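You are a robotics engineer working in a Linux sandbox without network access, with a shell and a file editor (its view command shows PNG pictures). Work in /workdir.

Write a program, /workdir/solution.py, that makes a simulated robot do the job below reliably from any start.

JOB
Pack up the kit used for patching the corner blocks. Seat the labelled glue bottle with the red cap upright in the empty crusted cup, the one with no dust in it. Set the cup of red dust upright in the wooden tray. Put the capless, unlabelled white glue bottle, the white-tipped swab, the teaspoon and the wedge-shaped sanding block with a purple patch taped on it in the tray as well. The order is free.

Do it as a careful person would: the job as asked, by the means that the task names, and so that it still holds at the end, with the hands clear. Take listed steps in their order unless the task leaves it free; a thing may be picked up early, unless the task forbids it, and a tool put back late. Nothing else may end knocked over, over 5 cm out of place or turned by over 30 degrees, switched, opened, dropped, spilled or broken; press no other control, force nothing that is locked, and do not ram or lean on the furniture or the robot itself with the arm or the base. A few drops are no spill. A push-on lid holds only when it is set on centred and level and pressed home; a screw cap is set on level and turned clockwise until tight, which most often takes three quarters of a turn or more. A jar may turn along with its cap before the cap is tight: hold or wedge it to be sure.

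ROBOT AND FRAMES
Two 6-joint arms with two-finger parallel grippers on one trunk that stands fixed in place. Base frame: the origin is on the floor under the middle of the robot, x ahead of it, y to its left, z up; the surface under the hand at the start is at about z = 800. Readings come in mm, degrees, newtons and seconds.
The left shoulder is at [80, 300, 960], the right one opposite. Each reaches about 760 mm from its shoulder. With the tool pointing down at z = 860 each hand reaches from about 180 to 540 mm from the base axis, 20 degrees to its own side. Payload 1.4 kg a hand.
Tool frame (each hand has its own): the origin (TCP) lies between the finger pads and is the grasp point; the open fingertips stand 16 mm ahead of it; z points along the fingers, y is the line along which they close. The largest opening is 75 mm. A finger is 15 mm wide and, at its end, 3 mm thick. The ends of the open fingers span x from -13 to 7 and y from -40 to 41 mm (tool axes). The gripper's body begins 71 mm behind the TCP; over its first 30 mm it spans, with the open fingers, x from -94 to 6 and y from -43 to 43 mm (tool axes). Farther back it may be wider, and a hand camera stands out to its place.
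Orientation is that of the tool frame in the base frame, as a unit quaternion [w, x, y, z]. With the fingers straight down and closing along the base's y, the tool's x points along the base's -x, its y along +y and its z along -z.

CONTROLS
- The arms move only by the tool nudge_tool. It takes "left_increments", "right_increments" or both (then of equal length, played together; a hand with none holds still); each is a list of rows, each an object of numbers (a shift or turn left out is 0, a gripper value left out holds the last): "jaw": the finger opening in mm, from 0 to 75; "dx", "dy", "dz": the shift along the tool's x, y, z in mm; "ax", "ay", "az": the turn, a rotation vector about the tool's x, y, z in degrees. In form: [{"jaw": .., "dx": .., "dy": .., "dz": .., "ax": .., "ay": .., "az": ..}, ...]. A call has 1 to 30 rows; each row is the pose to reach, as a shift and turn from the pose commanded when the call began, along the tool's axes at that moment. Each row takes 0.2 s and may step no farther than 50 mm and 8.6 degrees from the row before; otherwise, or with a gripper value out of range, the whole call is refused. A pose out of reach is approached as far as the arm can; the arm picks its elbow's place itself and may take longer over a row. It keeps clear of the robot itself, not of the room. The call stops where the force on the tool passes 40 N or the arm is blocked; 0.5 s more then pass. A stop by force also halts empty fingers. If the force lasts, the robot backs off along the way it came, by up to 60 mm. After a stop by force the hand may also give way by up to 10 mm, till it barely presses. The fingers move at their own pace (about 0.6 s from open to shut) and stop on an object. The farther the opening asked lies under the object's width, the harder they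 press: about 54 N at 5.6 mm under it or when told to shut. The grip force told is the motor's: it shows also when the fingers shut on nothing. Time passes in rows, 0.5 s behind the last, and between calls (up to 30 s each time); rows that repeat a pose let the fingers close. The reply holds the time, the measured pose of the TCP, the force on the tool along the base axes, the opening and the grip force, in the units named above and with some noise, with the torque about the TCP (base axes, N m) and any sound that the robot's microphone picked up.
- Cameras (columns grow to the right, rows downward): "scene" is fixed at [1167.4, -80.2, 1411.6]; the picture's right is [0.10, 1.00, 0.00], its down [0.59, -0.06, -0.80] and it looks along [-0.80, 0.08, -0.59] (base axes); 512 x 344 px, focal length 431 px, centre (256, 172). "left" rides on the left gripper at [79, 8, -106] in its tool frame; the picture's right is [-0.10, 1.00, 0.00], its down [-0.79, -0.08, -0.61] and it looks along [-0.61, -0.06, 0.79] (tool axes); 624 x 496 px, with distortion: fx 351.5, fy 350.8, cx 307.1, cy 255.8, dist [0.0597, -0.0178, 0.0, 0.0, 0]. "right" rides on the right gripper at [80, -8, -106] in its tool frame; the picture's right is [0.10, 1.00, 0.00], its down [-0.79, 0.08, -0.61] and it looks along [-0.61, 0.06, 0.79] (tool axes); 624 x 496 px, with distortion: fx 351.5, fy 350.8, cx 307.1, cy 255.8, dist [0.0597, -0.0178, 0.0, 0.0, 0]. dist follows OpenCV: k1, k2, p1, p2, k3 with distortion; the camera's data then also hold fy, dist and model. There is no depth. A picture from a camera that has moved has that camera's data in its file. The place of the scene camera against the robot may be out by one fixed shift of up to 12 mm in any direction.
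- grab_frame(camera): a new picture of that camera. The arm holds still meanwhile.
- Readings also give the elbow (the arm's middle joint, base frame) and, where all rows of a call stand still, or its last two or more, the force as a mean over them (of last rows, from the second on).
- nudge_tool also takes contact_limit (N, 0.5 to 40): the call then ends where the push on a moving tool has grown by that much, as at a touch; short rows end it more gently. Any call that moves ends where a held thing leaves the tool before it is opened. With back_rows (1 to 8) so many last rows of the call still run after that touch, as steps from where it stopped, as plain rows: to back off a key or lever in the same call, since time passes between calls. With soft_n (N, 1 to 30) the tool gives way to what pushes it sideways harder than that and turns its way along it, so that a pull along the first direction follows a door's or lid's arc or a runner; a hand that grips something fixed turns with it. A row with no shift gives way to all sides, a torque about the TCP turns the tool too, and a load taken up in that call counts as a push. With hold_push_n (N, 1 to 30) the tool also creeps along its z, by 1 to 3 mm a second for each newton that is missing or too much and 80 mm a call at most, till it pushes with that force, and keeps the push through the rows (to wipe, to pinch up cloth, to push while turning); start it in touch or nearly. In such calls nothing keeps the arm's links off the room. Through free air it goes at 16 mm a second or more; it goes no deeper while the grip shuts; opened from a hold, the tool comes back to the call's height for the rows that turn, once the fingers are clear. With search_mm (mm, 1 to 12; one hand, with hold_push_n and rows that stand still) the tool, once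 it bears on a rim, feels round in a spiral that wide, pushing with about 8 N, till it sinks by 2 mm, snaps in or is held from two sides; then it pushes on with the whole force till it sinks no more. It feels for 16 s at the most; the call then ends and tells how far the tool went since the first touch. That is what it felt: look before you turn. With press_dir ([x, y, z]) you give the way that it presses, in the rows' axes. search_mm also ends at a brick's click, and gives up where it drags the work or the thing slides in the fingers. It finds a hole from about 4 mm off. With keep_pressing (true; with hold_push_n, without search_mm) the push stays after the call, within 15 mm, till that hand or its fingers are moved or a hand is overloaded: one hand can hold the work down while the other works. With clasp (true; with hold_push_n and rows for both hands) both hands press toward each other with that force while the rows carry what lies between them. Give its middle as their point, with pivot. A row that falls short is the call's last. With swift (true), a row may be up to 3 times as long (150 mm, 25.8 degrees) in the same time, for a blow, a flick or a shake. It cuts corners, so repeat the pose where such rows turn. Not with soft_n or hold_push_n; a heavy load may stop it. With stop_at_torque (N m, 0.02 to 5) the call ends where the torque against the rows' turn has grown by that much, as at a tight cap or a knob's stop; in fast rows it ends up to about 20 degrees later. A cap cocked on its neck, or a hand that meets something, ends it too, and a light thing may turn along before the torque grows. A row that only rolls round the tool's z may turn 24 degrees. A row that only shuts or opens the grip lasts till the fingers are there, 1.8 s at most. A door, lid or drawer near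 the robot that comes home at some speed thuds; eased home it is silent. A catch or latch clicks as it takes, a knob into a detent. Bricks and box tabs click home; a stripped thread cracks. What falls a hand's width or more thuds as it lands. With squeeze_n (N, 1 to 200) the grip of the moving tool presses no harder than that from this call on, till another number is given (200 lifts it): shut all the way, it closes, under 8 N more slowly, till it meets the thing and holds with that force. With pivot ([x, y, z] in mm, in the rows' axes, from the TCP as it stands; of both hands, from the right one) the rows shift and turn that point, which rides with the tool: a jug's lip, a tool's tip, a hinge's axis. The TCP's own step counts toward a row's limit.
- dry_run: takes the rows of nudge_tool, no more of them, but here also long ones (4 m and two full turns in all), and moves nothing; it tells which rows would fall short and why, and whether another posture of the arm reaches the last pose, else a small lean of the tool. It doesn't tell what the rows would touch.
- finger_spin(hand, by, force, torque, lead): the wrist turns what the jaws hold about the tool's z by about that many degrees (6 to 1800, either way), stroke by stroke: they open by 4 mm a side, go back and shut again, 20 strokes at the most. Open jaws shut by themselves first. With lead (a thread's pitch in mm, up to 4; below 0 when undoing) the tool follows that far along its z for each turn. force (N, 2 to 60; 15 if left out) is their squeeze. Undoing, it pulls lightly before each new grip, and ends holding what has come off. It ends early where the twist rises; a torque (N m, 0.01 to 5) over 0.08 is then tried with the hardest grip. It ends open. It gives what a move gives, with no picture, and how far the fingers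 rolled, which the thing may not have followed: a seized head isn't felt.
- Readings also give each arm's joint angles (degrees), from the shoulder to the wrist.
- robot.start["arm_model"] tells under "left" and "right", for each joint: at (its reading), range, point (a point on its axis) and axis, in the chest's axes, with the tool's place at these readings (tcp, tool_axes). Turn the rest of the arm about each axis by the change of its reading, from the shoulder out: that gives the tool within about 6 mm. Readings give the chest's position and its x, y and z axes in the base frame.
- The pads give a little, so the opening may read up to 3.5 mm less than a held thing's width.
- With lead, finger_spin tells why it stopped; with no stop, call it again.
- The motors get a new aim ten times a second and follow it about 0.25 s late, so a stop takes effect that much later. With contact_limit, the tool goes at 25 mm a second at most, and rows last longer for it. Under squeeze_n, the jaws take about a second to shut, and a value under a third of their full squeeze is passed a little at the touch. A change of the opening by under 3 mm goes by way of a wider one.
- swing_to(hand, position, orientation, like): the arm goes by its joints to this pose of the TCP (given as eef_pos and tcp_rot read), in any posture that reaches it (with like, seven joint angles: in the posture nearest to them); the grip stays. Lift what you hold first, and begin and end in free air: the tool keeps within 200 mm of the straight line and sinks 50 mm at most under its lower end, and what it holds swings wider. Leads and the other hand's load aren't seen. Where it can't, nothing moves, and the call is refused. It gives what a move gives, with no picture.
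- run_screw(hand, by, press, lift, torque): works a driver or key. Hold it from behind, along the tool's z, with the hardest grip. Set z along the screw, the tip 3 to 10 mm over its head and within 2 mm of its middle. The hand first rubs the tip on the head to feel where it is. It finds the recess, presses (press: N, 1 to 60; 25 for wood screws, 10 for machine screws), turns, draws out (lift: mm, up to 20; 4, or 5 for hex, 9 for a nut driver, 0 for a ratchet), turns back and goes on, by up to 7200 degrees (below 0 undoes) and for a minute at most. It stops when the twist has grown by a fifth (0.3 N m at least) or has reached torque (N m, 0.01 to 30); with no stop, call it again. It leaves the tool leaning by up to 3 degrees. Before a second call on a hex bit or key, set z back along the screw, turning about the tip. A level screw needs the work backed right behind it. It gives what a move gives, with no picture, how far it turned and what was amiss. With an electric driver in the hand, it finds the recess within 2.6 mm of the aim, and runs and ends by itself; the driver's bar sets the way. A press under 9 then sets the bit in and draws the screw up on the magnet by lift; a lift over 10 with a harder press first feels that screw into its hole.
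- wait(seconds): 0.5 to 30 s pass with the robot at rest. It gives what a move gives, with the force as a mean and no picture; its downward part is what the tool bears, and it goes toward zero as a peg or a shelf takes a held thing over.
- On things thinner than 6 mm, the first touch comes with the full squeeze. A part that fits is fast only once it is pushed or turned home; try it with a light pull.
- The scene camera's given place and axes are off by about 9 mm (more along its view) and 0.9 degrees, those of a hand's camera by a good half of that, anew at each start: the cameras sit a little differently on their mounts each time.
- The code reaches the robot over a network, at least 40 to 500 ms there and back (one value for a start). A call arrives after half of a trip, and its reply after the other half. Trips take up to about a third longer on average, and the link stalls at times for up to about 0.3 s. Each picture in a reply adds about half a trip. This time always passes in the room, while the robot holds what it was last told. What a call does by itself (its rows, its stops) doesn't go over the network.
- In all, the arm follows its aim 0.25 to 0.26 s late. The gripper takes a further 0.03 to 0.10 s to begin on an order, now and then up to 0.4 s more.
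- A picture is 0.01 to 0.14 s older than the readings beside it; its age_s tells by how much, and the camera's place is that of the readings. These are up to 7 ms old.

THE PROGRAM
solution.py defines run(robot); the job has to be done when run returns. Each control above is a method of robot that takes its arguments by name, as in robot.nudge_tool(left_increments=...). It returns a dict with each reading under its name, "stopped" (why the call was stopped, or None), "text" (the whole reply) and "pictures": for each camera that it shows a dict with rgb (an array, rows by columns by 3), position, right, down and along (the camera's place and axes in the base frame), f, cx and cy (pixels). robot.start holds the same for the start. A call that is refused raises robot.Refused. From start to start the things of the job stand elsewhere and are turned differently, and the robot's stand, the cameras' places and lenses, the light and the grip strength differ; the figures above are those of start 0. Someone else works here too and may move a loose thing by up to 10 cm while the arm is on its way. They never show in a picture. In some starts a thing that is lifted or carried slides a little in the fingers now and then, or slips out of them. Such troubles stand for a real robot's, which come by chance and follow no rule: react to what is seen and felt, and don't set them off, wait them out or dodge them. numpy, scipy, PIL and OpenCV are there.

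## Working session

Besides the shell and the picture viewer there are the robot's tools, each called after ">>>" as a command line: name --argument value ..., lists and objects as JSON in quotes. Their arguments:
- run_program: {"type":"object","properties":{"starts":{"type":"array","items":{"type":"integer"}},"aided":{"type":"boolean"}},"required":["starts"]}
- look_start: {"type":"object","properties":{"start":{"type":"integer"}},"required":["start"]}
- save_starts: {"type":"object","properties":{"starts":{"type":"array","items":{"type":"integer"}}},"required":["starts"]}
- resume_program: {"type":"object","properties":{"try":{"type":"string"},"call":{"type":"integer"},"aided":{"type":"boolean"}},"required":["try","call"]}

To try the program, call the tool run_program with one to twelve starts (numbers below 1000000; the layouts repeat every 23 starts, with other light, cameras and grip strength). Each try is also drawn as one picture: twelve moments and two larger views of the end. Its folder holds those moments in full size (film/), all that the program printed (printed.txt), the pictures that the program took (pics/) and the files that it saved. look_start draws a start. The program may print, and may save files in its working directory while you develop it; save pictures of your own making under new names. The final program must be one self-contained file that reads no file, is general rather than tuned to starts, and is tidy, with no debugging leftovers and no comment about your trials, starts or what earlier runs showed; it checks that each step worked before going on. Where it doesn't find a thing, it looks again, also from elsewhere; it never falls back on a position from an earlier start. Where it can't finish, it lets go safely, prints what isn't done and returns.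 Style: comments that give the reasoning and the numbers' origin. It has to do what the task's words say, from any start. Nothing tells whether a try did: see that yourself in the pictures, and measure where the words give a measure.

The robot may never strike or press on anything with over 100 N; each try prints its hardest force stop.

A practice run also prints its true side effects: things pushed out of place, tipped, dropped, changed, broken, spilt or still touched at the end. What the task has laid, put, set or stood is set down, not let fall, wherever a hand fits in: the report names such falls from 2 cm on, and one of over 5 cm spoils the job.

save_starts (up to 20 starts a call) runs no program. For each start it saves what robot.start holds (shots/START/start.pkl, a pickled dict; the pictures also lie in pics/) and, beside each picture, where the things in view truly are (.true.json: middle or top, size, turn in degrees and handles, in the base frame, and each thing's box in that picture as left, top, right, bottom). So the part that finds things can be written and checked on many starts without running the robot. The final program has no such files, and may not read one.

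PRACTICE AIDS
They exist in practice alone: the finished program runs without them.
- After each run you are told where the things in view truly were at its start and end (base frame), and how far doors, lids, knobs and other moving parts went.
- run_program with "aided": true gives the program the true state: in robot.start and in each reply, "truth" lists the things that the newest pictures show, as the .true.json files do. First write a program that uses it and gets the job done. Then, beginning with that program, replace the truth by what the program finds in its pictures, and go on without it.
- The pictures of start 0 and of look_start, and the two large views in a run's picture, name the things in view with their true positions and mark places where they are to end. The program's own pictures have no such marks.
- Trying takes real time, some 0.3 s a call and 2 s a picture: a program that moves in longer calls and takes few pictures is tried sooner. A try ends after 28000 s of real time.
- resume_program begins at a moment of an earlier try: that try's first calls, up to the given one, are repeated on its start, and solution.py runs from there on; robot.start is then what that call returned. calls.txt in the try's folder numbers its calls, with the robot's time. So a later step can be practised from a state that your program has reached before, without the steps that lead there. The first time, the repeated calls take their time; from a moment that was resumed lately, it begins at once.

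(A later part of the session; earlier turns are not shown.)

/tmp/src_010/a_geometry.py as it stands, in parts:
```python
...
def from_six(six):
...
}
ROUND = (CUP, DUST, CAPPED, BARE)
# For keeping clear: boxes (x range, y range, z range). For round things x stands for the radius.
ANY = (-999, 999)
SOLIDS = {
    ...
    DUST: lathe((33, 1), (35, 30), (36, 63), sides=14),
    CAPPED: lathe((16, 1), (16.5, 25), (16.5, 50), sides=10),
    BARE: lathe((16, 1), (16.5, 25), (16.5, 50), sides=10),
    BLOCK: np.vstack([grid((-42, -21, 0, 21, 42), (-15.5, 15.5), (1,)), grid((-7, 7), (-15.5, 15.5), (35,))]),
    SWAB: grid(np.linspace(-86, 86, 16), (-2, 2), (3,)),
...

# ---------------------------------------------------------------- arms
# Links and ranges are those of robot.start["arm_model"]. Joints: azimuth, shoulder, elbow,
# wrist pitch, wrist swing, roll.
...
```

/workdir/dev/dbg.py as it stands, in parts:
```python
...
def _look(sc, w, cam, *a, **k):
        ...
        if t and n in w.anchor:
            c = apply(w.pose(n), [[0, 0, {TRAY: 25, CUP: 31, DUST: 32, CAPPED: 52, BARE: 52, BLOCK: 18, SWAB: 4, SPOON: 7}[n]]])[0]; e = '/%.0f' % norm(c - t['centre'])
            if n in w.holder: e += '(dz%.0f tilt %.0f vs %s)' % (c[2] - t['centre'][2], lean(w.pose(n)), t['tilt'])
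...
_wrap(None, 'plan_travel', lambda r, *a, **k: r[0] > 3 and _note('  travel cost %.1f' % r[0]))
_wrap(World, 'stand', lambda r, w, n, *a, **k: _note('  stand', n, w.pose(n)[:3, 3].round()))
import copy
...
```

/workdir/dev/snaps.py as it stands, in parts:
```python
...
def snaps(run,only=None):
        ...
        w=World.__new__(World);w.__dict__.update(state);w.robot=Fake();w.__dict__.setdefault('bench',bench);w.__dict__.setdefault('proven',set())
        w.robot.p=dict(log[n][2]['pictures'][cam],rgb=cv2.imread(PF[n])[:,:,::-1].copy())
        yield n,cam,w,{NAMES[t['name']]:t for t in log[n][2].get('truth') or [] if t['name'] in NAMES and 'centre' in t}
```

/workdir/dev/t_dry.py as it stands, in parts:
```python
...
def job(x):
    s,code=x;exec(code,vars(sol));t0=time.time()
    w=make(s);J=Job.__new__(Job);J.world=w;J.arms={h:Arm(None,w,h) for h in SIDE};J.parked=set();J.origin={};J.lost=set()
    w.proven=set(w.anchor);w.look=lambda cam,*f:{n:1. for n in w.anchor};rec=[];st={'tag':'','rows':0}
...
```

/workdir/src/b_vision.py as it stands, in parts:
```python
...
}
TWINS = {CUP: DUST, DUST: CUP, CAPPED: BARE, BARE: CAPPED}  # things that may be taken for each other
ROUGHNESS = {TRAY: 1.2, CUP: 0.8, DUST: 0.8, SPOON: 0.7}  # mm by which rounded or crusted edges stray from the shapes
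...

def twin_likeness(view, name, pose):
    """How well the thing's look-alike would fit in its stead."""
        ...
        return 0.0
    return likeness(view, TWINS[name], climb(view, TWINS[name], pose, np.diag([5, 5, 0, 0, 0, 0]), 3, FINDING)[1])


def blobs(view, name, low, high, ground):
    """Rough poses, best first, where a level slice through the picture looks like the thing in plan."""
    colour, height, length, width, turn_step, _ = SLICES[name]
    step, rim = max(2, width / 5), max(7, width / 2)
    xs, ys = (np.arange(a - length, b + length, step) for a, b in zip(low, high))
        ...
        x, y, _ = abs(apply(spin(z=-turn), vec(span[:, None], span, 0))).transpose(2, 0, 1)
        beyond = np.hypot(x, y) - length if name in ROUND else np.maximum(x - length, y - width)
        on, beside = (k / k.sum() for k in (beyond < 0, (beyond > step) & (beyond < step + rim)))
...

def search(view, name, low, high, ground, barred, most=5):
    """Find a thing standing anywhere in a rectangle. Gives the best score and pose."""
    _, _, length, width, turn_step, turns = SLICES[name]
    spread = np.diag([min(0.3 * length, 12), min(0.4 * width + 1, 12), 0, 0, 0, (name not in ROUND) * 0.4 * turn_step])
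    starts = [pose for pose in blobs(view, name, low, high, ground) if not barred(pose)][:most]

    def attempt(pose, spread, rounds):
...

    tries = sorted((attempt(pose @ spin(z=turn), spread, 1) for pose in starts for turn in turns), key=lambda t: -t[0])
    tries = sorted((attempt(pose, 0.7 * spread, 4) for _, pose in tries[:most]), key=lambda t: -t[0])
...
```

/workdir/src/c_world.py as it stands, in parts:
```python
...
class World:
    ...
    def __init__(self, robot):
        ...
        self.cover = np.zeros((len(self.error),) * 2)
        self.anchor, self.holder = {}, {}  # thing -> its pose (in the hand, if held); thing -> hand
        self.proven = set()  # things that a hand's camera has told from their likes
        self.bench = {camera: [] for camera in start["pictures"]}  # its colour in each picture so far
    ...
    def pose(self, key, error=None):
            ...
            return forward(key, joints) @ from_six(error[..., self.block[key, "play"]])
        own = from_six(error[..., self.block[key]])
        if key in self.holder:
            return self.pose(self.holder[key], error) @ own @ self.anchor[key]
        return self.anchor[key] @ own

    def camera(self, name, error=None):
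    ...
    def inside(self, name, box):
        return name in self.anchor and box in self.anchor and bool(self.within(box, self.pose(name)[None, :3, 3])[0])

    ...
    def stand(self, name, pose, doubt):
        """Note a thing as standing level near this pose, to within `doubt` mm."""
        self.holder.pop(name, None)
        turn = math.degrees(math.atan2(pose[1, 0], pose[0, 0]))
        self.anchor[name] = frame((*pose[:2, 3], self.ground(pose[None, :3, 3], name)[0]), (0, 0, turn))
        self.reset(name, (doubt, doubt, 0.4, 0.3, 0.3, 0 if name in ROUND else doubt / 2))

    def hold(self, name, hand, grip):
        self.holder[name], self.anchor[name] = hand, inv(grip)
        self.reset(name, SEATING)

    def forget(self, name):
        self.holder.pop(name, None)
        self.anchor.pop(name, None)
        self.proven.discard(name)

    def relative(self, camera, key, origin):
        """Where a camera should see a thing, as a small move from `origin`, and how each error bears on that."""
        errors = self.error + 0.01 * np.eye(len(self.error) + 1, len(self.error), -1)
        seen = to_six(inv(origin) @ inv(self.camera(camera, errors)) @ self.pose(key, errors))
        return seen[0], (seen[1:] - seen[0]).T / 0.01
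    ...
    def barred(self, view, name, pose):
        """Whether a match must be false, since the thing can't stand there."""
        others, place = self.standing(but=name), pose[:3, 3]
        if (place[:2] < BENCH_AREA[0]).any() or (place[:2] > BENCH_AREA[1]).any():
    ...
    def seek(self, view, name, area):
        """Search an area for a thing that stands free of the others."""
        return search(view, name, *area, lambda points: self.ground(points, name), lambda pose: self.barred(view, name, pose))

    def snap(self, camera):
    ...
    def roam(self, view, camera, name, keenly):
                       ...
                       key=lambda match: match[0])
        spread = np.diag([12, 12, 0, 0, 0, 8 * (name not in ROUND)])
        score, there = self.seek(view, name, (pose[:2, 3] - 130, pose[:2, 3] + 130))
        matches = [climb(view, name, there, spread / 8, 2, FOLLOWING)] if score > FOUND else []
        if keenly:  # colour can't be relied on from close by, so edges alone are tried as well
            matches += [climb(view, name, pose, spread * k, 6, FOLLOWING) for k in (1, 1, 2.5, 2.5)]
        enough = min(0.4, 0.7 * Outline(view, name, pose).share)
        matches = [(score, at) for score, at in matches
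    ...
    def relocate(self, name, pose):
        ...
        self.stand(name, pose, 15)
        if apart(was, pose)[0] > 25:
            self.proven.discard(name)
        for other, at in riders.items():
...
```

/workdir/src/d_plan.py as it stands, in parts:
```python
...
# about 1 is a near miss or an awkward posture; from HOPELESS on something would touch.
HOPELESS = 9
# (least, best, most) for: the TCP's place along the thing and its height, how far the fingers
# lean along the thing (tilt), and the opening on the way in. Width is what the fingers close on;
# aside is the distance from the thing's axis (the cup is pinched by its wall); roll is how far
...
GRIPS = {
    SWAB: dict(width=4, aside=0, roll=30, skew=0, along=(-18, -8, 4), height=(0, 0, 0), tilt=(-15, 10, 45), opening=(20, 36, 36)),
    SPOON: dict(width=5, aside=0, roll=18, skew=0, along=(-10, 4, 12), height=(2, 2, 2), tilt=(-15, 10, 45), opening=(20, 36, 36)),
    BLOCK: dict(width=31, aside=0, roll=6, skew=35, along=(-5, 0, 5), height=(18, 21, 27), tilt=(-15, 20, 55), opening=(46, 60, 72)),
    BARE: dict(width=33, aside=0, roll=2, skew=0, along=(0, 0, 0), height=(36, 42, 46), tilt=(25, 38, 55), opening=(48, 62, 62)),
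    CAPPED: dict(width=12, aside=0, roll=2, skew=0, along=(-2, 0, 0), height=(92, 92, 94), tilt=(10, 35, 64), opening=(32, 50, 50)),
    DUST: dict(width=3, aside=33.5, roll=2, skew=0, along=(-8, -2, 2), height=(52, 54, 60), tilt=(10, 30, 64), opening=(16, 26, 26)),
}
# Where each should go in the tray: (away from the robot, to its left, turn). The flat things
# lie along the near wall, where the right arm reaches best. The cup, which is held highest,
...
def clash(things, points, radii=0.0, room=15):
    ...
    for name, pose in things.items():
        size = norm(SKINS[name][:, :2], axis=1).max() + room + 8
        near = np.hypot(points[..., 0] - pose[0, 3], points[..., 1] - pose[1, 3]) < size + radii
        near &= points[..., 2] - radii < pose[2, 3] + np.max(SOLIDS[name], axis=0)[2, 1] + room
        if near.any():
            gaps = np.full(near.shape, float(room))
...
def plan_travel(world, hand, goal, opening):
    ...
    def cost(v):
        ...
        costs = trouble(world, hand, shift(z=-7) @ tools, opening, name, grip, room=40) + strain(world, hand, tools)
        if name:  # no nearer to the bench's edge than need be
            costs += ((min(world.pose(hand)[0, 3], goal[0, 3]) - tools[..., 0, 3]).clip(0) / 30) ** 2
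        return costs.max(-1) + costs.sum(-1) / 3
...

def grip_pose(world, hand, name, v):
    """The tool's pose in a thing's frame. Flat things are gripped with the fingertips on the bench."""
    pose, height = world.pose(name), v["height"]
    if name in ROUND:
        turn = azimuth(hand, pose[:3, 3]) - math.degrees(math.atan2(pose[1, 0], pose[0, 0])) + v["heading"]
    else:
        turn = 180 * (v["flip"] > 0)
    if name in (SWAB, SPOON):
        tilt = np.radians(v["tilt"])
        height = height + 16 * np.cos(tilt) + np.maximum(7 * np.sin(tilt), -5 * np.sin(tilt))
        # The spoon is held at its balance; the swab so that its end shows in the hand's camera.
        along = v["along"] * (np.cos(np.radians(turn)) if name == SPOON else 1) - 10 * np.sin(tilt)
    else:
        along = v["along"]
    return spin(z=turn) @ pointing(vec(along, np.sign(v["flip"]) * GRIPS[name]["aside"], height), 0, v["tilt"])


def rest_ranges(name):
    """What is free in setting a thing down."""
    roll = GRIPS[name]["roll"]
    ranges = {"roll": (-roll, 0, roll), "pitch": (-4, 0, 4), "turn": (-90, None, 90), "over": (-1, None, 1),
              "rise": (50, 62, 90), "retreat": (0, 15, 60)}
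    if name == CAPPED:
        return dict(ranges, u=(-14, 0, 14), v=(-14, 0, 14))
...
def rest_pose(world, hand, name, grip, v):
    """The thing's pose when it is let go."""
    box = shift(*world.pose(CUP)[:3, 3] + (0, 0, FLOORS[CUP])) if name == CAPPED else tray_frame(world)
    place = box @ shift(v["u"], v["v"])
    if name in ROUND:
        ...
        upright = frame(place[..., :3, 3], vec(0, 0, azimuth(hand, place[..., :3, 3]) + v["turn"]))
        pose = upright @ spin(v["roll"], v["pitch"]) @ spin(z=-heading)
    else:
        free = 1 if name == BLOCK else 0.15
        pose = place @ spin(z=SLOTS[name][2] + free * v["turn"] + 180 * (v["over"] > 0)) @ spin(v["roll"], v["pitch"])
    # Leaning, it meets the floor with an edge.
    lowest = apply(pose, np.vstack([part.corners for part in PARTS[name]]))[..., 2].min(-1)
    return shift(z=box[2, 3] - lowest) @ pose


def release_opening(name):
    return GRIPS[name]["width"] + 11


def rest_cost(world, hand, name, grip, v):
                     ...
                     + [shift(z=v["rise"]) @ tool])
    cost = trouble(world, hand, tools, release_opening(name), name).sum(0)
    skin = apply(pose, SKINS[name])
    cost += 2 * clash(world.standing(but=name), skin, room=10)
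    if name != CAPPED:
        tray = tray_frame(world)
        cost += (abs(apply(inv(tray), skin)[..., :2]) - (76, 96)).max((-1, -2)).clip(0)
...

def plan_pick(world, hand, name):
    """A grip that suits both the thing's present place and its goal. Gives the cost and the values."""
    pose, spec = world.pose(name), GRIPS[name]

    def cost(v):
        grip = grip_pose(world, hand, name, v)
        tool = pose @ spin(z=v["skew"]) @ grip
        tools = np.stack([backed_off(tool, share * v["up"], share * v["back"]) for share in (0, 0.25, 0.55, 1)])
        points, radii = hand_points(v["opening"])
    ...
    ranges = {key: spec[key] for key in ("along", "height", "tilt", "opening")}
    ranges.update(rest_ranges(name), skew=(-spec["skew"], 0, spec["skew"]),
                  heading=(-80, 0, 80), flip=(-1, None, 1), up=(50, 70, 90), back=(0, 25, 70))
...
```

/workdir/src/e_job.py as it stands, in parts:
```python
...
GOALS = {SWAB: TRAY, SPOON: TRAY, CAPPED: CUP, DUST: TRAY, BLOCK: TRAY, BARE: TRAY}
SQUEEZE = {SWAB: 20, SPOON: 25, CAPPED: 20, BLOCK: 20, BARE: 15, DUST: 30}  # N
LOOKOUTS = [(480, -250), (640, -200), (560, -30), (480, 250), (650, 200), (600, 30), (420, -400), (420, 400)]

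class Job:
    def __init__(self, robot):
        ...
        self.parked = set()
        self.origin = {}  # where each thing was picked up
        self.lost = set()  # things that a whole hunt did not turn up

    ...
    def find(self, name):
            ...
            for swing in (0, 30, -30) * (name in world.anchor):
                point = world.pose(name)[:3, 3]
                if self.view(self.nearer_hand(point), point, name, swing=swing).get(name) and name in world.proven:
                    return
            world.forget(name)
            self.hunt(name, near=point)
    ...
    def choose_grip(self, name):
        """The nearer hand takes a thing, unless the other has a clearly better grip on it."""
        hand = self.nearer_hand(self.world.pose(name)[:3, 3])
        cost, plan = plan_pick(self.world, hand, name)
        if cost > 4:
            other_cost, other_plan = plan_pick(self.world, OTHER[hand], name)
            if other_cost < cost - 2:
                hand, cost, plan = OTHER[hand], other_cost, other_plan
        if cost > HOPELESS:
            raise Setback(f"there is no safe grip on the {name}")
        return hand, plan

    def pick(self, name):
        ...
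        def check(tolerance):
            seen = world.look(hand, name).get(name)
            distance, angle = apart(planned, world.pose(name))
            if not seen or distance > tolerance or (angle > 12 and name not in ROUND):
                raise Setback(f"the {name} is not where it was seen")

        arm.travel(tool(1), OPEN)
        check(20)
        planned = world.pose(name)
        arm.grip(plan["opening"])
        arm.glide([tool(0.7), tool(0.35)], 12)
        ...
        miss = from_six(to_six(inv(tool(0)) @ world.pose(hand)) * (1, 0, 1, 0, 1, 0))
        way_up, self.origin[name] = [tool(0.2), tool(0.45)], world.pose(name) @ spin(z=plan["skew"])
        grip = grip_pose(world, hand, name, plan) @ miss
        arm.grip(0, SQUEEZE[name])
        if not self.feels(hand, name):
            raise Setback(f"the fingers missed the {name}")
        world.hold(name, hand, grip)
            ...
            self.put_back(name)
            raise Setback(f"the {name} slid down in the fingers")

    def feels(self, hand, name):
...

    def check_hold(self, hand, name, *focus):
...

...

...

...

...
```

```bash
cd /workdir && cp -r src /tmp/src_011 && python3 - <<'E'
def edit(p,pairs):
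    s=open(p).read()
    for a,b in pairs:
        assert s.count(a)==1,(p,a,s.count(a))
        s=s.replace(a,b)
    open(p,'w').write(s)

edit('src/a_geometry.py',[
('''ROUND = (CUP, DUST, CAPPED, BARE)
''','''ROUND = (CUP, DUST, CAPPED, BARE)
CORNERS = {name: np.vstack([part.corners for part in parts]) for name, parts in PARTS.items()}
'''),
('''    CAPPED: lathe((16, 1), (16.5, 25), (16.5, 50), sides=10),
    BARE: lathe((16, 1), (16.5, 25), (16.5, 50), sides=10),
''','''    CAPPED: lathe((16, 1), (16.5, 25), (16.5, 50), (6, 78), (6, 107), sides=8),
    BARE: lathe((16, 1), (16.5, 25), (16.5, 50), (6, 78), (2, 104), sides=8),
'''),
('''# ---------------------------------------------------------------- arms
''','''def laid(name, turn):
    """A thing turned over and laid on z = 0, with the middle of its main part over the origin."""
    corners = apply(frame(turn=turn), PARTS[name][0].corners)
    return frame((*-corners.mean(0)[:2], -corners[:, 2].min()), turn)


# The ways in which a thing can come to rest, the usual one first. A dropped bottle mostly
# lies; the block may land on either flank or on either slope (which rises at 46 degrees).
FALLS = {CAPPED: [(0, 90, 0)], BARE: [(0, 90, 0)], BLOCK: [(90, 0, 0), (-90, 0, 0), (0, 134, 0), (0, -134, 0)]}
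STANCES = {name: [np.eye(4)] + [laid(name, turn) for turn in FALLS.get(name, [])] for name in PARTS}


def stance(name, pose):
    return max(STANCES[name], key=lambda lie: lie[2, :3] @ pose[2, :3])


def fallen(name, pose):
    return stance(name, pose) is not STANCES[name][0]


def footing(name, pose):
    """The level frame under a thing's middle, however it lies."""
    return pose @ inv(stance(name, pose))


# ---------------------------------------------------------------- arms
''')])

edit('src/b_vision.py',[
('''TWINS = {''','''LYING_BOTTLE = ("white", 16, 32, 16, 15, [0, 180])
TWINS = {'''),
('''def twin_likeness(''','''def level_spread(name, pose, along, across, turn):
    """A spread of shifts over the bench and turns about the vertical, in the thing's own axes."""
    lie = stance(name, pose)
    return to_six(inv(lie) @ from_six(np.diag([along, across, 0, 0, 0, turn]) / 100) @ lie).T * 100


def twin_likeness('''),
('''    return likeness(view, TWINS[name], climb(view, TWINS[name], pose, np.diag([5, 5, 0, 0, 0, 0]), 3, FINDING)[1])
''','''    _, pose = climb(view, TWINS[name], pose, level_spread(name, pose, 5, 5, 2), 3, FINDING)
    return likeness(view, TWINS[name], pose)
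'''),
('''def blobs(view, name, low, high, ground):
    """Rough poses, best first, where a level slice through the picture looks like the thing in plan."""
    colour, height, length, width, turn_step, _ = SLICES[name]
''','''def blobs(view, plan, low, high, ground):
    """Rough footings, best first, where a level slice through the picture looks like the plan."""
    colour, height, length, width, turn_step, _ = plan
'''),
("if name in ROUND else np.maximum(x - length","if length == width else np.maximum(x - length"),
('''def search(view, name, low, high, ground, barred, most=5):
    """Find a thing standing anywhere in a rectangle. Gives the best score and pose."""
    _, _, length, width, turn_step, turns = SLICES[name]
    spread = np.diag([min(0.3 * length, 12), min(0.4 * width + 1, 12), 0, 0, 0, (name not in ROUND) * 0.4 * turn_step])
    starts = [pose for pose in blobs(view, name, low, high, ground) if not barred(pose)][:most]
''','''def search(view, name, lie, low, high, ground, barred, most=5):
    """Find a thing resting in a given stance anywhere in a rectangle. Gives the best score and pose."""
    plan = LYING_BOTTLE if name in ROUND and fallen(name, lie) else SLICES[name]
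    _, _, length, width, turn_step, turns = plan
    spread = level_spread(name, lie, min(0.3 * length, 12), min(0.4 * width + 1, 12), 0.4 * (turn_step % 180))
    starts = [foot for foot in blobs(view, plan, low, high, ground) if not barred(foot @ lie)][:most]
'''),
("attempt(pose @ spin(z=turn), spread, 1) for pose in starts","attempt(foot @ spin(z=turn) @ lie, spread, 1) for foot in starts"),
])

edit('src/c_world.py',[
('''        self.anchor, self.holder = {}, {}  # thing -> its pose (in the hand, if held); thing -> hand
''','''        self.foot, self.holder = {}, {}  # what carries each thing: a level frame on the bench, or a hand
        self.anchor = {}  # the pose of each known thing in that frame
        self.upset = set()  # things that were dropped or missed, and so may have fallen over
'''),
('''        own = from_six(error[..., self.block[key]])
        if key in self.holder:
            return self.pose(self.holder[key], error) @ own @ self.anchor[key]
        return self.anchor[key] @ own
''','''        carrier = self.pose(self.holder[key], error) if key in self.holder else self.foot[key]
        return carrier @ from_six(error[..., self.block[key]]) @ self.anchor[key]

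    def place(self, name):
        return footing(name, self.pose(name))[:3, 3]
'''),
("bool(self.within(box, self.pose(name)[None, :3, 3])[0])","bool(self.within(box, self.place(name)[None])[0])"),
('''        """Note a thing as standing level near this pose, to within `doubt` mm."""
        self.holder.pop(name, None)
        turn = math.degrees(math.atan2(pose[1, 0], pose[0, 0]))
        self.anchor[name] = frame((*pose[:2, 3], self.ground(pose[None, :3, 3], name)[0]), (0, 0, turn))
        self.reset(name, (doubt, doubt, 0.4, 0.3, 0.3, 0 if name in ROUND else doubt / 2))
''','''        """Note a thing as resting near this pose, to within `doubt` mm."""
        self.holder.pop(name, None)
        self.anchor[name], foot = stance(name, pose), footing(name, pose)
        turn = math.degrees(math.atan2(foot[1, 0], foot[0, 0]))
        self.foot[name] = frame((*foot[:2, 3], self.ground(foot[None, :3, 3], name)[0]), (0, 0, turn))
        self.reset(name, (doubt, doubt, 0.4, 0.3, 0.3, 0 if name in ROUND and not fallen(name, pose) else doubt / 2))
'''),
('''        self.reset(name, SEATING)

    def forget(self, name):
        self.holder.pop(name, None)
        self.anchor.pop(name, None)
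        self.proven.discard(name)
''','''        self.reset(name, SEATING)
        self.upset.discard(name)

    def mistrust(self, name):
        self.proven.discard(name)
        self.upset.add(name)

    def forget(self, name):
        self.holder.pop(name, None)
        self.anchor.pop(name, None)
'''),
("others, place = self.standing(but=name), pose[:3, 3]","others, place = self.standing(but=name), footing(name, pose)[:3, 3]"),
('''        return search(view, name, *area, lambda points: self.ground(points, name), lambda pose: self.barred(view, name, pose))
''','''        matches = [search(view, name, lie, *area, lambda points: self.ground(points, name), lambda pose: self.barred(view, name, pose))
                   for lie in STANCES[name][:None if name in self.upset else 1]]
        return max(matches, key=lambda match: match[0])
'''),
('''        spread = np.diag([12, 12, 0, 0, 0, 8 * (name not in ROUND)])
        score, there = self.seek(view, name, (pose[:2, 3] - 130, pose[:2, 3] + 130))
        matches = [climb(view, name, there, spread / 8, 2, FOLLOWING)] if score > FOUND else []
        if keenly:  # colour can't be relied on from close by, so edges alone are tried as well
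            matches += [climb(view, name, pose, spread * k, 6, FOLLOWING) for k in (1, 1, 2.5, 2.5)]
''','''        score, there = self.seek(view, name, (pose[:2, 3] - 130, pose[:2, 3] + 130))
        matches = [climb(view, name, there, level_spread(name, there, 1.5, 1.5, 1), 2, FOLLOWING)] if score > FOUND else []
        if keenly:  # colour can't be relied on from close by, so edges alone are tried as well
            matches += [climb(view, name, pose, level_spread(name, pose, 12, 12, 8) * k, 6, FOLLOWING) for k in (1, 1, 2.5, 2.5)]
'''),
('''        if apart(was, pose)[0] > 25:
''','''        if apart(was, pose)[0] > 25 or stance(name, was) is not stance(name, pose):
'''),
])

edit('src/d_plan.py',[
('''# Where each should go in the tray''','''# A lying bottle is taken by its top, with the fingers leaning back so that they can stand it up.
BY_THE_TOP = dict(GRIPS[CAPPED], squeeze=45, height=(18, 18, 20), tilt=(-34, -15, 45))
FALLEN_GRIPS = {CAPPED: dict(BY_THE_TOP, along=(48, 51, 54)), BARE: dict(BY_THE_TOP, along=(38, 39, 40)),
                BLOCK: dict(GRIPS[BLOCK], width=34, skew=0)}
# Where each should go in the tray'''),
("SWAB: dict(width=4,","SWAB: dict(squeeze=20, width=4,"),("SPOON: dict(width=5,","SPOON: dict(squeeze=25, width=5,"),("BLOCK: dict(width=31,","BLOCK: dict(squeeze=20, width=31,"),
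("BARE: dict(width=33,","BARE: dict(squeeze=15, width=33,"),("CAPPED: dict(width=12,","CAPPED: dict(squeeze=20, width=12,"),("DUST: dict(width=3,","DUST: dict(squeeze=30, width=3,"),
('''        size = norm(SKINS[name][:, :2], axis=1).max() + room + 8
        near = np.hypot(points[..., 0] - pose[0, 3], points[..., 1] - pose[1, 3]) < size + radii
        near &= points[..., 2] - radii < pose[2, 3] + np.max(SOLIDS[name], axis=0)[2, 1] + room
''','''        corners = apply(pose, CORNERS[name])
        near = np.logical_and.reduce([abs(points[..., k] - (low + high) / 2) < (high - low) / 2 + room + radii
                                      for k, (low, high) in enumerate(zip(corners.min(0), corners.max(0)))])
'''),
('''        if name:  # no nearer to the bench's edge than need be
''','''        if name:  # the load stays off the bench, and no nearer to its edge than need be
            costs += crowding(apply(tools @ inv(grip), SKINS[name])[..., 2].min(-1) - BENCH, 25)
'''),
('''def grip_pose(world, hand, name, v):
    """The tool's pose in a thing's frame. Flat things are gripped with the fingertips on the bench."""
    pose, height = world.pose(name), v["height"]
    if name in ROUND:
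        turn = azimuth(hand, pose[:3, 3]) - math.degrees(math.atan2(pose[1, 0], pose[0, 0])) + v["heading"]
    else:
        turn = 180 * (v["flip"] > 0)
    if name in (SWAB, SPOON):
        tilt = np.radians(v["tilt"])
        height = height + 16 * np.cos(tilt) + np.maximum(7 * np.sin(tilt), -5 * np.sin(tilt))
        # The spoon is held at its balance; the swab so that its end shows in the hand's camera.
        along = v["along"] * (np.cos(np.radians(turn)) if name == SPOON else 1) - 10 * np.sin(tilt)
    else:
        along = v["along"]
    return spin(z=turn) @ pointing(vec(along, np.sign(v["flip"]) * GRIPS[name]["aside"], height), 0, v["tilt"])
''','''def grip_rules(world, name):
    return (FALLEN_GRIPS if fallen(name, world.pose(name)) else GRIPS)[name]


def grip_pose(world, hand, name, v):
    """The tool's pose in a thing's frame."""
    pose, along, height = world.pose(name), v["along"], v["height"]
    if name in ROUND and not fallen(name, pose):
        turn = azimuth(hand, pose[:3, 3]) - math.degrees(math.atan2(pose[1, 0], pose[0, 0])) + v["heading"]
    else:
        turn = 180 * (v["flip"] > 0)
        if name != SWAB:  # the swab alone is measured from the end that faces the hand's camera
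            along = along * np.cos(np.radians(turn))
    if name in (SWAB, SPOON):  # flat things are gripped with the fingertips on the bench
        tilt = np.radians(v["tilt"])
        height = height + 16 * np.cos(tilt) + np.maximum(7 * np.sin(tilt), -5 * np.sin(tilt))
        along = along - 10 * np.sin(tilt)
    place = vec(along, np.sign(v["flip"]) * GRIPS[name]["aside"], height)
    return inv(stance(name, pose)) @ spin(z=turn) @ pointing(place, 0, v["tilt"])
'''),
('''def rest_ranges(name):
    """What is free in setting a thing down."""
    roll = GRIPS[name]["roll"]
    ranges = {"roll": (-roll, 0, roll), "pitch": (-4, 0, 4), "turn": (-90, None, 90), "over": (-1, None, 1),
              "rise": (50, 62, 90), "retreat": (0, 15, 60)}
''','''def rest_ranges(name, beside=False):
    """What is free in setting a thing down at its goal, or on the clear bench beside the tray."""
    roll = GRIPS[name]["roll"]
    ranges = {"roll": (-roll, 0, roll), "pitch": (-4, 0, 4), "turn": (-90, None, 90), "over": (-1, None, 1),
              "rise": (50, 62, 90), "retreat": (0, 15, 60)}
    if beside:
        return dict(ranges, u=(-40, -40, 80), beside=(180, 240, 290), turn=(-80, 0, 80))
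'''),
('''    box = shift(*world.pose(CUP)[:3, 3] + (0, 0, FLOORS[CUP])) if name == CAPPED else tray_frame(world)
''','''    lie = stance(name, world.pose(name))
    if "beside" in v:  # as it lies, but with its top pointing away from the robot
        place = (tray_frame(world) @ shift(v["u"], SIDE[hand] * v["beside"], -FLOORS[TRAY]))[..., :3, 3]
        return frame(place, vec(0, 0, azimuth(hand, place) + v["turn"])) @ lie
    box = shift(*world.pose(CUP)[:3, 3] + (0, 0, FLOORS[CUP])) if name == CAPPED else tray_frame(world)
'''),
('''@ spin(v["roll"], v["pitch"])
    # Leaning, it meets the floor with an edge.
    lowest = apply(pose, np.vstack([part.corners for part in PARTS[name]]))[..., 2].min(-1)
    return shift(z=box[2, 3] - lowest) @ pose


def release_opening(name):
    return GRIPS[name]["width"] + 11


def rest_cost(world, hand, name, grip, v):
''','''@ spin(v["roll"], v["pitch"]) @ lie
    # Leaning, it meets the floor with an edge.
    return shift(z=box[2, 3] - apply(pose, CORNERS[name])[..., 2].min(-1)) @ pose


def rest_cost(world, hand, name, grip, v):
'''),
('''    cost = trouble(world, hand, tools, release_opening(name), name).sum(0)
''','''    width = world.opening[hand] if name in world.holder else grip_rules(world, name)["width"]
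    cost = trouble(world, hand, tools, width + RELEASE, name).sum(0)
'''),
('''    if name != CAPPED:
        tray = tray_frame(world)''','''    if name != CAPPED and "beside" not in v:
        tray = tray_frame(world)'''),
('''def plan_pick(world, hand, name):
    """A grip that suits both the thing's present place and its goal. Gives the cost and the values."""
    pose, spec = world.pose(name), GRIPS[name]
''','''def plan_pick(world, hand, name, beside=False):
    """A grip that suits both the thing's present place and its next. Gives the cost and the values."""
    pose, spec = world.pose(name), grip_rules(world, name)
'''),
("ranges.update(rest_ranges(name), skew","ranges.update(rest_ranges(name, beside), skew"),
('''HOPELESS = 9
''','''HOPELESS = 9
RELEASE = 11  # mm by which the fingers open to let go: clear of the thing, and still of its neighbours
'''),
])
E
python3 build.py; cat > dev/t_fall.py <<'E'
from t_plan import *
def job(x):
    s,k=x;r=np.random.default_rng(s);w=make(s%23);n=BA[k]
    if n not in w.anchor: return None
    for m in GOALS:
        if m==n: break
        if m in w.anchor:
            w.stand(m,w.pose(CUP) if m==CAPPED else tray_frame(w)@frame((*SLOTS[m][:2],0),(0,0,SLOTS[m][2])),2)
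    a,b=w.place(n),w.place(GOALS[n])
    for _ in range(200):
        p=a+(b-a)*r.uniform(0,.8)+r.normal(size=3)*35;lie=STANCES[n][r.integers(1,len(STANCES[n]))]
        w.stand(n,frame(p,(0,0,r.uniform(-180,180)))@lie,2);P=w.pose(n)
        if w.place(n)[0]>w.place(TRAY)[0]-90 and min(gap(o,q,apply(P,SKINS[n])).min() for o,q in w.standing(but=n).items())>1: break
    h='left' if w.place(n)[1]>w.place(TRAY)[1] else 'right';F=footing(n,P)
    out='%s %3d %s dir %4.0f %s gap %2.0f '%(k,s,w.place(n).round(),(np.degrees(np.arctan2(F[1,0],F[0,0]))-azimuth(h,w.place(n))+180)%360-180,h[0],min(gap(o,q,apply(P,SKINS[n])).min() for o,q in w.standing(but=n).items()))
    best=lambda **kw:min(((*plan_pick(w,hh,n,**kw),hh) for hh in SIDE),key=lambda t:t[0])
    c,v,hh=best();out+='direct %.1f t%.0f %s'%(c,v['tilt'],hh[0]);ok=c<9
    if c>4 and n in ROUND:
        c,v,hh=best(beside=True);out+=' | beside %.1f t%.0f turn %.0f'%(c,v['tilt'],v['turn'])
        if c<9:
            w.stand(n,rest_pose(w,hh,n,None,v),2);c,v,hh=best();out+=' then %.1f t%.0f'%(c,v['tilt']);ok|=c<9
    return ok,out
if __name__=='__main__':
    from multiprocessing import Pool
    for k in sys.argv[1]:
        R=[r for r in Pool(2).map(job,[(s,k) for s in range(int(sys.argv[2]))]) if r];print('\n'.join(r[1] for r in R if len(sys.argv)>3 or not r[0]));print(k,sum(r[0] for r in R),len(R))
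E
time python3 dev/t_fall.py L 20 v
```

```text
L   0 [ 643. -141.  800.] dir   98 r gap  7 direct 384.9 t-34 l | beside 295.4 t45 turn 80
L   1 [ 550. -176.  800.] dir  176 r gap 15 direct 248.6 t-22 r | beside 0.7 t14 turn 80 then 1.2 t-7
L   2 [ 592. -257.  800.] dir   31 r gap 100 direct 183.6 t26 r | beside 0.4 t31 turn 0 then 24.9 t1
L   3 [ 538. -153.  800.] dir -163 r gap 34 direct 180.1 t-23 r | beside 0.4 t1 turn -80 then 0.0 t-15
L   4 [ 558. -217.  800.] dir    6 r gap 25 direct 140.7 t17 r | beside 1.0 t43 turn -1 then 0.4 t-10
L   5 [ 514. -166.  800.] dir -177 r gap 30 direct 255.2 t-23 r | beside 0.3 t-2 turn -80 then 0.0 t-17
L   6 [ 696. -273.  800.] dir   60 r gap 73 direct 892.2 t44 r | beside 439.1 t45 turn 5
L   7 [ 631. -197.  800.] dir  -82 r gap 31 direct 621.8 t10 r | beside 391.4 t-27 turn -79
L   8 [ 556. -189.  800.] dir  121 r gap 53 direct 1.5 t-13 r
L   9 [ 581. -207.  800.] dir   68 r gap 20 direct 204.4 t20 r | beside 0.6 t41 turn -1 then 0.1 t-14
L  10 [ 553. -150.  800.] dir  -12 r gap 19 direct 175.3 t18 r | beside 8.2 t22 turn -18 then 0.1 t-13
L  11 [ 625. -174.  800.] dir -139 r gap 10 direct 64.4 t-25 r | beside 0.8 t23 turn -80 then 0.0 t-15
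L  12 [ 551. -155.  800.] dir  113 r gap 66 direct 1.2 t-12 r
L  13 [754. -97. 800.] dir  158 r gap  4 direct 273.9 t-34 r | beside 254.6 t45 turn -80
L  14 [ 579. -100.  800.] dir   30 r gap  9 direct 241.1 t29 r | beside 7.9 t36 turn 5 then 1.4 t-6
L  15 [ 672. -198.  800.] dir   16 r gap  7 direct 408.0 t44 r | beside 19.2 t45 turn 7
L  16 [ 568. -364.  800.] dir   78 r gap 137 direct 78.6 t10 r | beside 0.6 t38 turn 1 then 0.4 t-10
L  17 [ 575. -220.  800.] dir -112 r gap  8 direct 0.2 t-21 r
L  18 [ 593. -156.  800.] dir  154 r gap  3 direct 139.6 t-17 r | beside 4.2 t24 turn -80 then 0.0 t-15
L  19 [ 647. -213.  800.] dir  142 r gap 35 direct 82.1 t-17 r | beside 1.5 t25 turn 80 then 0.9 t-13
L 14 20
real	1m22.355s
user	2m27.627s
sys	0m2.822s
```

```bash
cd /workdir && cat > dev/ed.py <<'E'
def edit(p,pairs):
    s=open(p).read()
    for a,b in pairs:
        assert s.count(a)==1,(p,a,s.count(a))
        s=s.replace(a,b)
    open(p,'w').write(s)
E
python3 - <<'E'
import sys;sys.path.insert(0,'dev')
from ed import edit
edit('src/d_plan.py',[
('''return dict(ranges, u=(-40, -40, 80), beside=(180, 240, 290), turn=(-80, 0, 80))''','''return dict(ranges, u=(-40, None, 80), beside=(180, 240, 290))'''),
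('''    if name != CAPPED and "beside" not in v:
''','''    if "beside" in v:  # from there the arm has to reach the grip that stands it up
        cost += 3 * strain(world, hand, footing_frame @ pointing((50, 0, 18), 0, -22))
    elif name != CAPPED:
'''.replace('footing_frame','pose @ inv(STANCES[name][1])')),
])
edit('src/e_job.py',[
('''SQUEEZE = {SWAB: 20, SPOON: 25, CAPPED: 20, BLOCK: 20, BARE: 15, DUST: 30}  # N
''',''),
('''        self.origin = {}  # where each thing was picked up
''','''        self.refuge = None  # where the held thing can be left if it can't go to its goal
        self.width = 0  # and how wide it is where the fingers hold it
'''),
('''                point = world.pose(name)[:3, 3]
                if self.view(self.nearer_hand(point), point, name, swing=swing).get(name) and name in world.proven:
                    return
''','''                point = world.place(name)
                if self.view(self.nearer_hand(point), point, name, swing=swing).get(name) and name in world.proven:
                    return
                world.mistrust(name)
'''),
('''        hand = self.nearer_hand(self.world.pose(name)[:3, 3])
        cost, plan = plan_pick(self.world, hand, name)
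        if cost > 4:
            other_cost, other_plan = plan_pick(self.world, OTHER[hand], name)
            if other_cost < cost - 2:
                hand, cost, plan = OTHER[hand], other_cost, other_plan
        if cost > HOPELESS:
            raise Setback(f"there is no safe grip on the {name}")
        return hand, plan
''','''        nearer = self.nearer_hand(self.world.place(name))
        for beside in (False, True) if self.toppled(name) else (False,):
            hand, (cost, plan) = nearer, plan_pick(self.world, nearer, name, beside)
            if cost > 4:
                other_cost, other_plan = plan_pick(self.world, OTHER[hand], name, beside)
                if other_cost < cost - 2:
                    hand, cost, plan = OTHER[hand], other_cost, other_plan
            if cost < HOPELESS:
                return hand, plan
        raise Setback(f"there is no safe grip on the {name}")
'''),
('''            distance, angle = apart(planned, world.pose(name))
            if not seen or distance > tolerance or (angle > 12 and name not in ROUND):
''','''            distance, _ = apart(planned, world.pose(name))
            _, angle = apart(level, tool(0))
            if not seen or distance > tolerance or angle > 12:
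'''),
('''        arm.travel(tool(1), OPEN)
        check(20)
        planned = world.pose(name)
''','''        level = tool(0)
        arm.travel(tool(1), OPEN)
        check(20)
        planned = world.pose(name)
'''),
('''        way_up, self.origin[name] = [tool(0.2), tool(0.45)], world.pose(name) @ spin(z=plan["skew"])
        grip = grip_pose(world, hand, name, plan) @ miss
        arm.grip(0, SQUEEZE[name])
        if not self.feels(hand, name):
''','''        way_up, self.refuge = [tool(0.2), tool(0.45)], world.pose(name) @ spin(z=plan["skew"])
        grip, rules = grip_pose(world, hand, name, plan) @ miss, grip_rules(world, name)
        self.width = rules["width"]
        arm.grip(0, rules["squeeze"])
        if not self.feels(hand):
'''),
('''            raise Setback(f"the {name} slid down in the fingers")

    def feels(self, hand, name):
        """Whether the fingers are stopped by something of about the thing's width."""
        return max(GRIPS[name]["width"] - 8, 0.8) < self.world.opening[hand] < GRIPS[name]["width"] + 9

    def check_hold(self, hand, name, *focus):
        if not self.feels(hand, name):
''','''            raise Setback(f"the {name} slid down in the fingers")
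        if "beside" in plan:
            self.refuge = rest_pose(world, hand, name, grip, plan)
            self.put_back(name)

    def feels(self, hand):
        """Whether the fingers are stopped by something of about the held thing's width."""
        return max(self.width - 8, 0.8) < self.world.opening[hand] < self.width + 9

    def check_hold(self, hand, name, *focus):
        if not self.feels(hand):
'''),
('''        arm.grip(release_opening(name))
''','''        arm.grip(world.opening[hand] + RELEASE)
'''),
('''            if name and not self.feels(hand, name):
                world.stand(name, world.pose(name), 15)
''','''            if name and not self.feels(hand):
                world.stand(name, world.pose(name), 15)
                world.mistrust(name)
'''),
("min(world.opening[hand] + 11, OPEN)","world.opening[hand] + RELEASE"),
("self.origin[name] @ inv(","self.refuge @ inv("),
('''    def done(self, name):
        return name not in self.world.holder and self.world.inside(name, GOALS[name])
''','''    def toppled(self, name):
        return name in ROUND and fallen(name, self.world.pose(name))

    def done(self, name):
        world = self.world
        return name in world.proven - set(world.holder) and world.inside(name, GOALS[name]) and not self.toppled(name)
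'''),
('''            self.pick(name)
        self.put(world.holder[name], name)
''','''            self.pick(name)
        if name in world.holder:
            self.put(world.holder[name], name)
'''),
("for _ in range(4):\n            if not self.done","for _ in range(5):\n            if not self.done"),
])
edit('src/c_world.py',[('''        self.anchor.pop(name, None)
''','''        self.anchor.pop(name, None)
        self.mistrust(name)
''')])
E
python3 build.py; sed -n '/def pick/,/def feels/p' src/e_job.py; python3 dev/t_fall.py LBK 20
```

```text
    def pick(self, name):
        """Come down on a thing in stages, checking at each that it is still where the plan has it."""
        hand, plan = self.choose_grip(name)
        world, arm = self.world, self.take(hand)
        planned = world.pose(name)

        def tool(share):
            pose = world.pose(name) @ spin(z=plan["skew"]) @ grip_pose(world, hand, name, plan)
            return backed_off(pose, share * plan["up"], share * plan["back"])

        def check(tolerance):
            seen = world.look(hand, name).get(name)
            distance, _ = apart(planned, world.pose(name))
            _, angle = apart(level, tool(0))
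            if not seen or distance > tolerance or angle > 12:
                raise Setback(f"the {name} is not where it was seen")

        level = tool(0)
        arm.travel(tool(1), OPEN)
        check(20)
        planned = world.pose(name)
        arm.grip(plan["opening"])
        arm.glide([tool(0.7), tool(0.35)], 12)
        check(12)
        arm.glide([tool(0.15), tool(0)], 8)
        check(12)
        # Closing centres the thing and squares it to the pads; the rest of the miss stays in the grip.
        miss = from_six(to_six(inv(tool(0)) @ world.pose(hand)) * (1, 0, 1, 0, 1, 0))
        way_up, self.refuge = [tool(0.2), tool(0.45)], world.pose(name) @ spin(z=plan["skew"])
        grip, rules = grip_pose(world, hand, name, plan) @ miss, grip_rules(world, name)
        self.width = rules["width"]
        arm.grip(0, rules["squeeze"])
        if not self.feels(hand):
            raise Setback(f"the fingers missed the {name}")
        world.hold(name, hand, grip)
        arm.glide(way_up, 10)
        self.check_hold(hand, name)
        if (world.pose(hand) @ inv(grip) - world.pose(name))[2, 3] > 14:  # about the length of the pads
            self.put_back(name)
            raise Setback(f"the {name} slid down in the fingers")
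        if "beside" in plan:
            self.refuge = rest_pose(world, hand, name, grip, plan)
            self.put_back(name)

    def feels(self, hand):
L   0 [ 643. -141.  800.] dir   98 r gap  7 direct 384.9 t-34 l | beside 208.6 t45 turn 90
L   6 [ 696. -273.  800.] dir   60 r gap 73 direct 886.6 t44 r | beside 439.1 t45 turn 87
L   7 [ 631. -197.  800.] dir  -82 r gap 31 direct 621.7 t10 r | beside 391.1 t-28 turn -90
L  13 [754. -97. 800.] dir  158 r gap  4 direct 273.9 t-34 r | beside 166.2 t45 turn -90
L  15 [ 672. -198.  800.] dir   16 r gap  7 direct 408.0 t44 r | beside 19.7 t45 turn -87
L 15 20
B   0 [485. 158. 800.] dir   -9 l gap  2 direct 71.4 t2 l | beside 16.6 t38 turn -88
B  18 [465. 112. 800.] dir -111 l gap  8 direct 18.2 t-34 l | beside 11.8 t2 turn -89
B 18 20
K   0 [517. 228. 800.] dir  140 l gap  2 direct 18.6 t46 l
K   2 [650. 119. 800.] dir   99 l gap 28 direct 530.7 t55 r
K   7 [659. 129. 800.] dir  -55 l gap 84 direct 15.2 t52 l
K  10 [458. 205. 800.] dir -114 l gap  3 direct 33.8 t25 l
K  12 [583. 270. 800.] dir  -94 l gap 81 direct 26.3 t-15 l
K  15 [547.  49. 808.] dir -100 l gap  1 direct 10.9 t33 r
K  19 [561. 161. 800.] dir   94 l gap 42 direct 35.1 t27 l
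K 13 20
```

```bash
cd /workdir && python3 - <<'E'
import sys;sys.path.insert(0,'dev')
from ed import edit
edit('src/d_plan.py',[
("BLOCK: dict(GRIPS[BLOCK], width=34, skew=0)}","BLOCK: dict(GRIPS[BLOCK], width=34, skew=25)}"),
('''def rest_ranges(''','''def squared(name, pose, v):
    """A thing's pose once the closing pads have turned it square to themselves."""
    return footing(name, pose) @ spin(z=v["skew"]) @ stance(name, pose)


def rest_ranges('''),
('''        tool = pose @ spin(z=v["skew"]) @ grip
''','''        tool = squared(name, pose, v) @ grip
''')])
edit('src/e_job.py',[
('''pose = world.pose(name) @ spin(z=plan["skew"]) @ grip_pose''','''pose = squared(name, world.pose(name), plan) @ grip_pose'''),
('''world.pose(name) @ spin(z=plan["skew"])
''','''squared(name, world.pose(name), plan)
''')])
s=open('dev/dbg.py').read()
s=s.replace("c = apply(w.pose(n), [[0, 0, {","c = apply(w.pose(n), [[0, 0, {").replace("_note('  stand', n, w.pose(n)[:3, 3].round())","_note('  stand', n, w.place(n).round(), [i for i, l in enumerate(STANCES[n]) if l is w.anchor[n]])")
open('dev/dbg.py','w').write(s)
open('dev/drop.py','w').write(s+'''
# ---- practice only: let things fall on the way, to exercise the recovery
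_DROP, _send, _r = {CAPPED: 25, BARE: 25, BLOCK: 50, SPOON: 0}, Arm.send, np.random.default_rng(int(time.time()))
def _sab(arm, aims, jaw=None, **k):
    name = arm.world.held(arm.hand)
    if name in _DROP and len(aims) > 18:
        tilt = _DROP.pop(name); n = int(len(aims) * _r.uniform(0.2, 0.45)); _send(arm, aims[:n], jaw, **k); _note('DROP', name)
        if tilt:
            p = arm.world.pose(arm.hand); a = _r.normal(size=2); a *= tilt / norm(a); a[0] = np.clip(a[0], -20, 20)
            q = p.copy(); q[:3, :3] = (spin(a[0], abs(a[1])) @ p)[:3, :3]; q[2, 3] += 10
            with contextlib.suppress(Setback): arm.glide([q])
        arm.grip(60); arm.grip(0); raise Setback('dropped for practice')
    return _send(arm, aims, jaw, **k)
Arm.send = _sab
''')
s=open('dev/snaps.py').read()
s=s.replace("        w.robot.p=","""        if 'foot' not in state:
            w.foot={k:v for k,v in w.anchor.items() if k not in w.holder};w.anchor={k:v if k in w.holder else STANCES[k][0] for k,v in w.anchor.items()};w.upset=set()
        w.robot.p=""")
open('dev/snaps.py','w').write(s)
s=open('dev/t_dry.py').read().replace("J.origin={};","");open('dev/t_dry.py','w').write(s)
E
python3 build.py drop; python3 dev/t_fall.py K 20;  python3 dev/t_dry.py | awk '{print $1,$2,$3,$4}' | tr '\n' ' '; python3 dev/t_first.py 011
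```

```text
K   2 [650. 119. 800.] dir   99 l gap 28 direct 78.6 t55 l
K  10 [458. 205. 800.] dir -114 l gap  3 direct 29.5 t39 l
K  15 [547.  49. 808.] dir -100 l gap  1 direct 10.6 t35 r
K 17 20
0 [(15, 'C', 'L', 1 [(26, 'L', 'S', 2 [(35, 'B', '-', 3 [(15, 'C', 'L', 4 [(32, 'L', 'S', 5 [(33, 'L', 'S', 6 [(15, 'C', 'L', 7 [(14, 'C', 'L', 8 [(39, 'L', 'S', 9 [(74, 'B', '-', 10 [(16, 'C', 'L', 11 [(14, 'C', 'L', 12 [(15, 'C', 'L', 13 [(67, 'T', 'L', 14 [(15, 'C', 'L', 15 [(30, 'L', 'S', 16 [(16, 'C', 'L', 17 [(42, 'B', '-', 18 [(15, 'C', 'L', 19 [(15, 'C', 'L', 20 [(37, 'L', 'S', 21 [(17, 'C', 'L', 22 [(32, 'L', 'W', 
```

>>> run_program --starts '[47,51]' --aided true

```text
start 47: the program ran to its end; ended at 602 s after 180 calls; force stops 0; side effects: none; picture: runs/012_start47/film.png
truly, at the start (base frame, mm): labelled thin-glue bottle middle [533.0, -230.0, 852.0], turned 160.0 degrees; taped sanding block middle [631.0, 136.0, 818.0], turned -57.0 degrees; wooden tray top [470.0, -30.0, 808.0], turned -92.0 degrees; red dust cup middle [657.0, -6.0, 832.0], turned 15.0 degrees; bare thin-glue bottle middle [384.0, 174.0, 852.0], turned -40.0 degrees; teaspoon middle [557.0, -358.0, 807.0], turned -93.0 degrees; glue swab middle [416.0, -194.0, 803.0], turned 156.0 degrees; nozzle cap middle [533.0, -230.0, 895.0], turned 160.0 degrees; wooden tray middle [470.0, -30.0, 825.0], turned -90.0 degrees; bottle cup middle [640.0, -130.0, 831.0], turned -90.0 degrees; corner block middle [788.0, 206.0, 819.0], turned -142.0 degrees; corner block middle [785.0, 87.0, 822.0], turned 75.0 degrees; sander lever middle [827.0, -176.0, 909.0], turned to -0.0 degrees (shut 0.0, open 9.0)
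truly, at the end (base frame, mm): labelled thin-glue bottle middle [639.0, -132.0, 856.0], turned 167.0 degrees; taped sanding block middle [493.0, -4.0, 826.0], turned -79.0 degrees; wooden tray top [472.0, -29.0, 808.0], turned -92.0 degrees; red dust cup middle [505.0, -83.0, 840.0], turned 31.0 degrees; bare thin-glue bottle middle [478.0, 111.0, 817.0], turned 61.0 degrees; teaspoon middle [449.0, -21.0, 815.0], turned 99.0 degrees; glue swab middle [424.0, -30.0, 812.0], turned -84.0 degrees
truly, parts that move: sander lever turns from 0 (shut) to 9 (open) degrees: -0 at the start, -0 to -0 on the way, -0 at the end; sander pad turns from 0 (shut) to 360 (open) degrees: 0 at the start, 0 to 0 on the way, 0 at the end
42 Setback: dropped for practice.
146 Setback: dropped for practice.
150 Setback: there is no safe grip on the capless bottle.
152 Setback: there is no safe grip on the capless bottle.
154 Setback: there is no safe grip on the capless bottle.
156 Setback: there is no safe grip on the capless bottle.
165 Setback: there is no safe grip on the capless bottle.
167 Setback: there is no safe grip on the capless bottle.
169 Setback: there is no safe grip on the capless bottle.
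171 Setback: there is no safe grip on the capless bottle.
173 Setback: there is no safe grip on the capless bottle.
180 Not done: the capless bottle was not seen in the tray.

start 51: the program ran to its end; ended at 653 s after 233 calls; force stops 0; side effects: none; picture: runs/012_start51/film.png
truly, at the start (base frame, mm): labelled thin-glue bottle middle [507.0, -297.0, 852.0], turned 2.0 degrees; taped sanding block middle [457.0, 312.0, 818.0], turned 14.0 degrees; wooden tray top [420.0, 20.0, 808.0], turned -92.0 degrees; red dust cup middle [613.0, 122.0, 832.0], turned 41.0 degrees; bare thin-glue bottle middle [344.0, 253.0, 852.0], turned 40.0 degrees; teaspoon middle [387.0, -347.0, 807.0], turned 5.0 degrees; glue swab middle [389.0, -194.0, 804.0], turned -78.0 degrees; wooden tray middle [420.0, 20.0, 825.0], turned -90.0 degrees; nozzle cap middle [507.0, -297.0, 895.0], turned 2.0 degrees; corner block middle [738.0, 256.0, 819.0], turned -142.0 degrees; corner block middle [762.0, 289.0, 819.0], turned 171.0 degrees; sander hose middle [698.0, -581.0, 821.0]; corner block middle [735.0, 137.0, 822.0], turned 75.0 degrees; corner block middle [767.0, 177.0, 826.0], turned 127.0 degrees; corner block middle [798.0, 255.0, 822.0], turned -102.0 degrees; bottle cup middle [590.0, -80.0, 831.0], turned -90.0 degrees
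truly, at the end (base frame, mm): labelled thin-glue bottle middle [589.0, -80.0, 856.0], turned 157.0 degrees; bottle cup top [590.0, -82.0, 803.0], turned -90.0 degrees; taped sanding block middle [464.0, -3.0, 826.0], turned -59.0 degrees; wooden tray top [429.0, -18.0, 808.0], turned -95.0 degrees; red dust cup middle [467.0, -81.0, 840.0], turned 64.0 degrees; bare thin-glue bottle middle [481.0, 47.0, 860.0], turned -48.0 degrees; teaspoon middle [406.0, -5.0, 815.0], turned 94.0 degrees; glue swab middle [378.0, -16.0, 812.0], turned -87.0 degrees
truly, parts that move: sander lever turns from 0 (shut) to 9 (open) degrees: -0 at the start, -0 to -0 on the way, -0 at the end; sander pad turns from 0 (shut) to 360 (open) degrees: 0 at the start, 0 to 0 on the way, 0 at the end
41 Setback: dropped for practice.
80 Setback: dropped for practice.
143 Setback: dropped for practice.
153 Setback: the sanding block or the tray has shifted.
184 Setback: dropped for practice.
```

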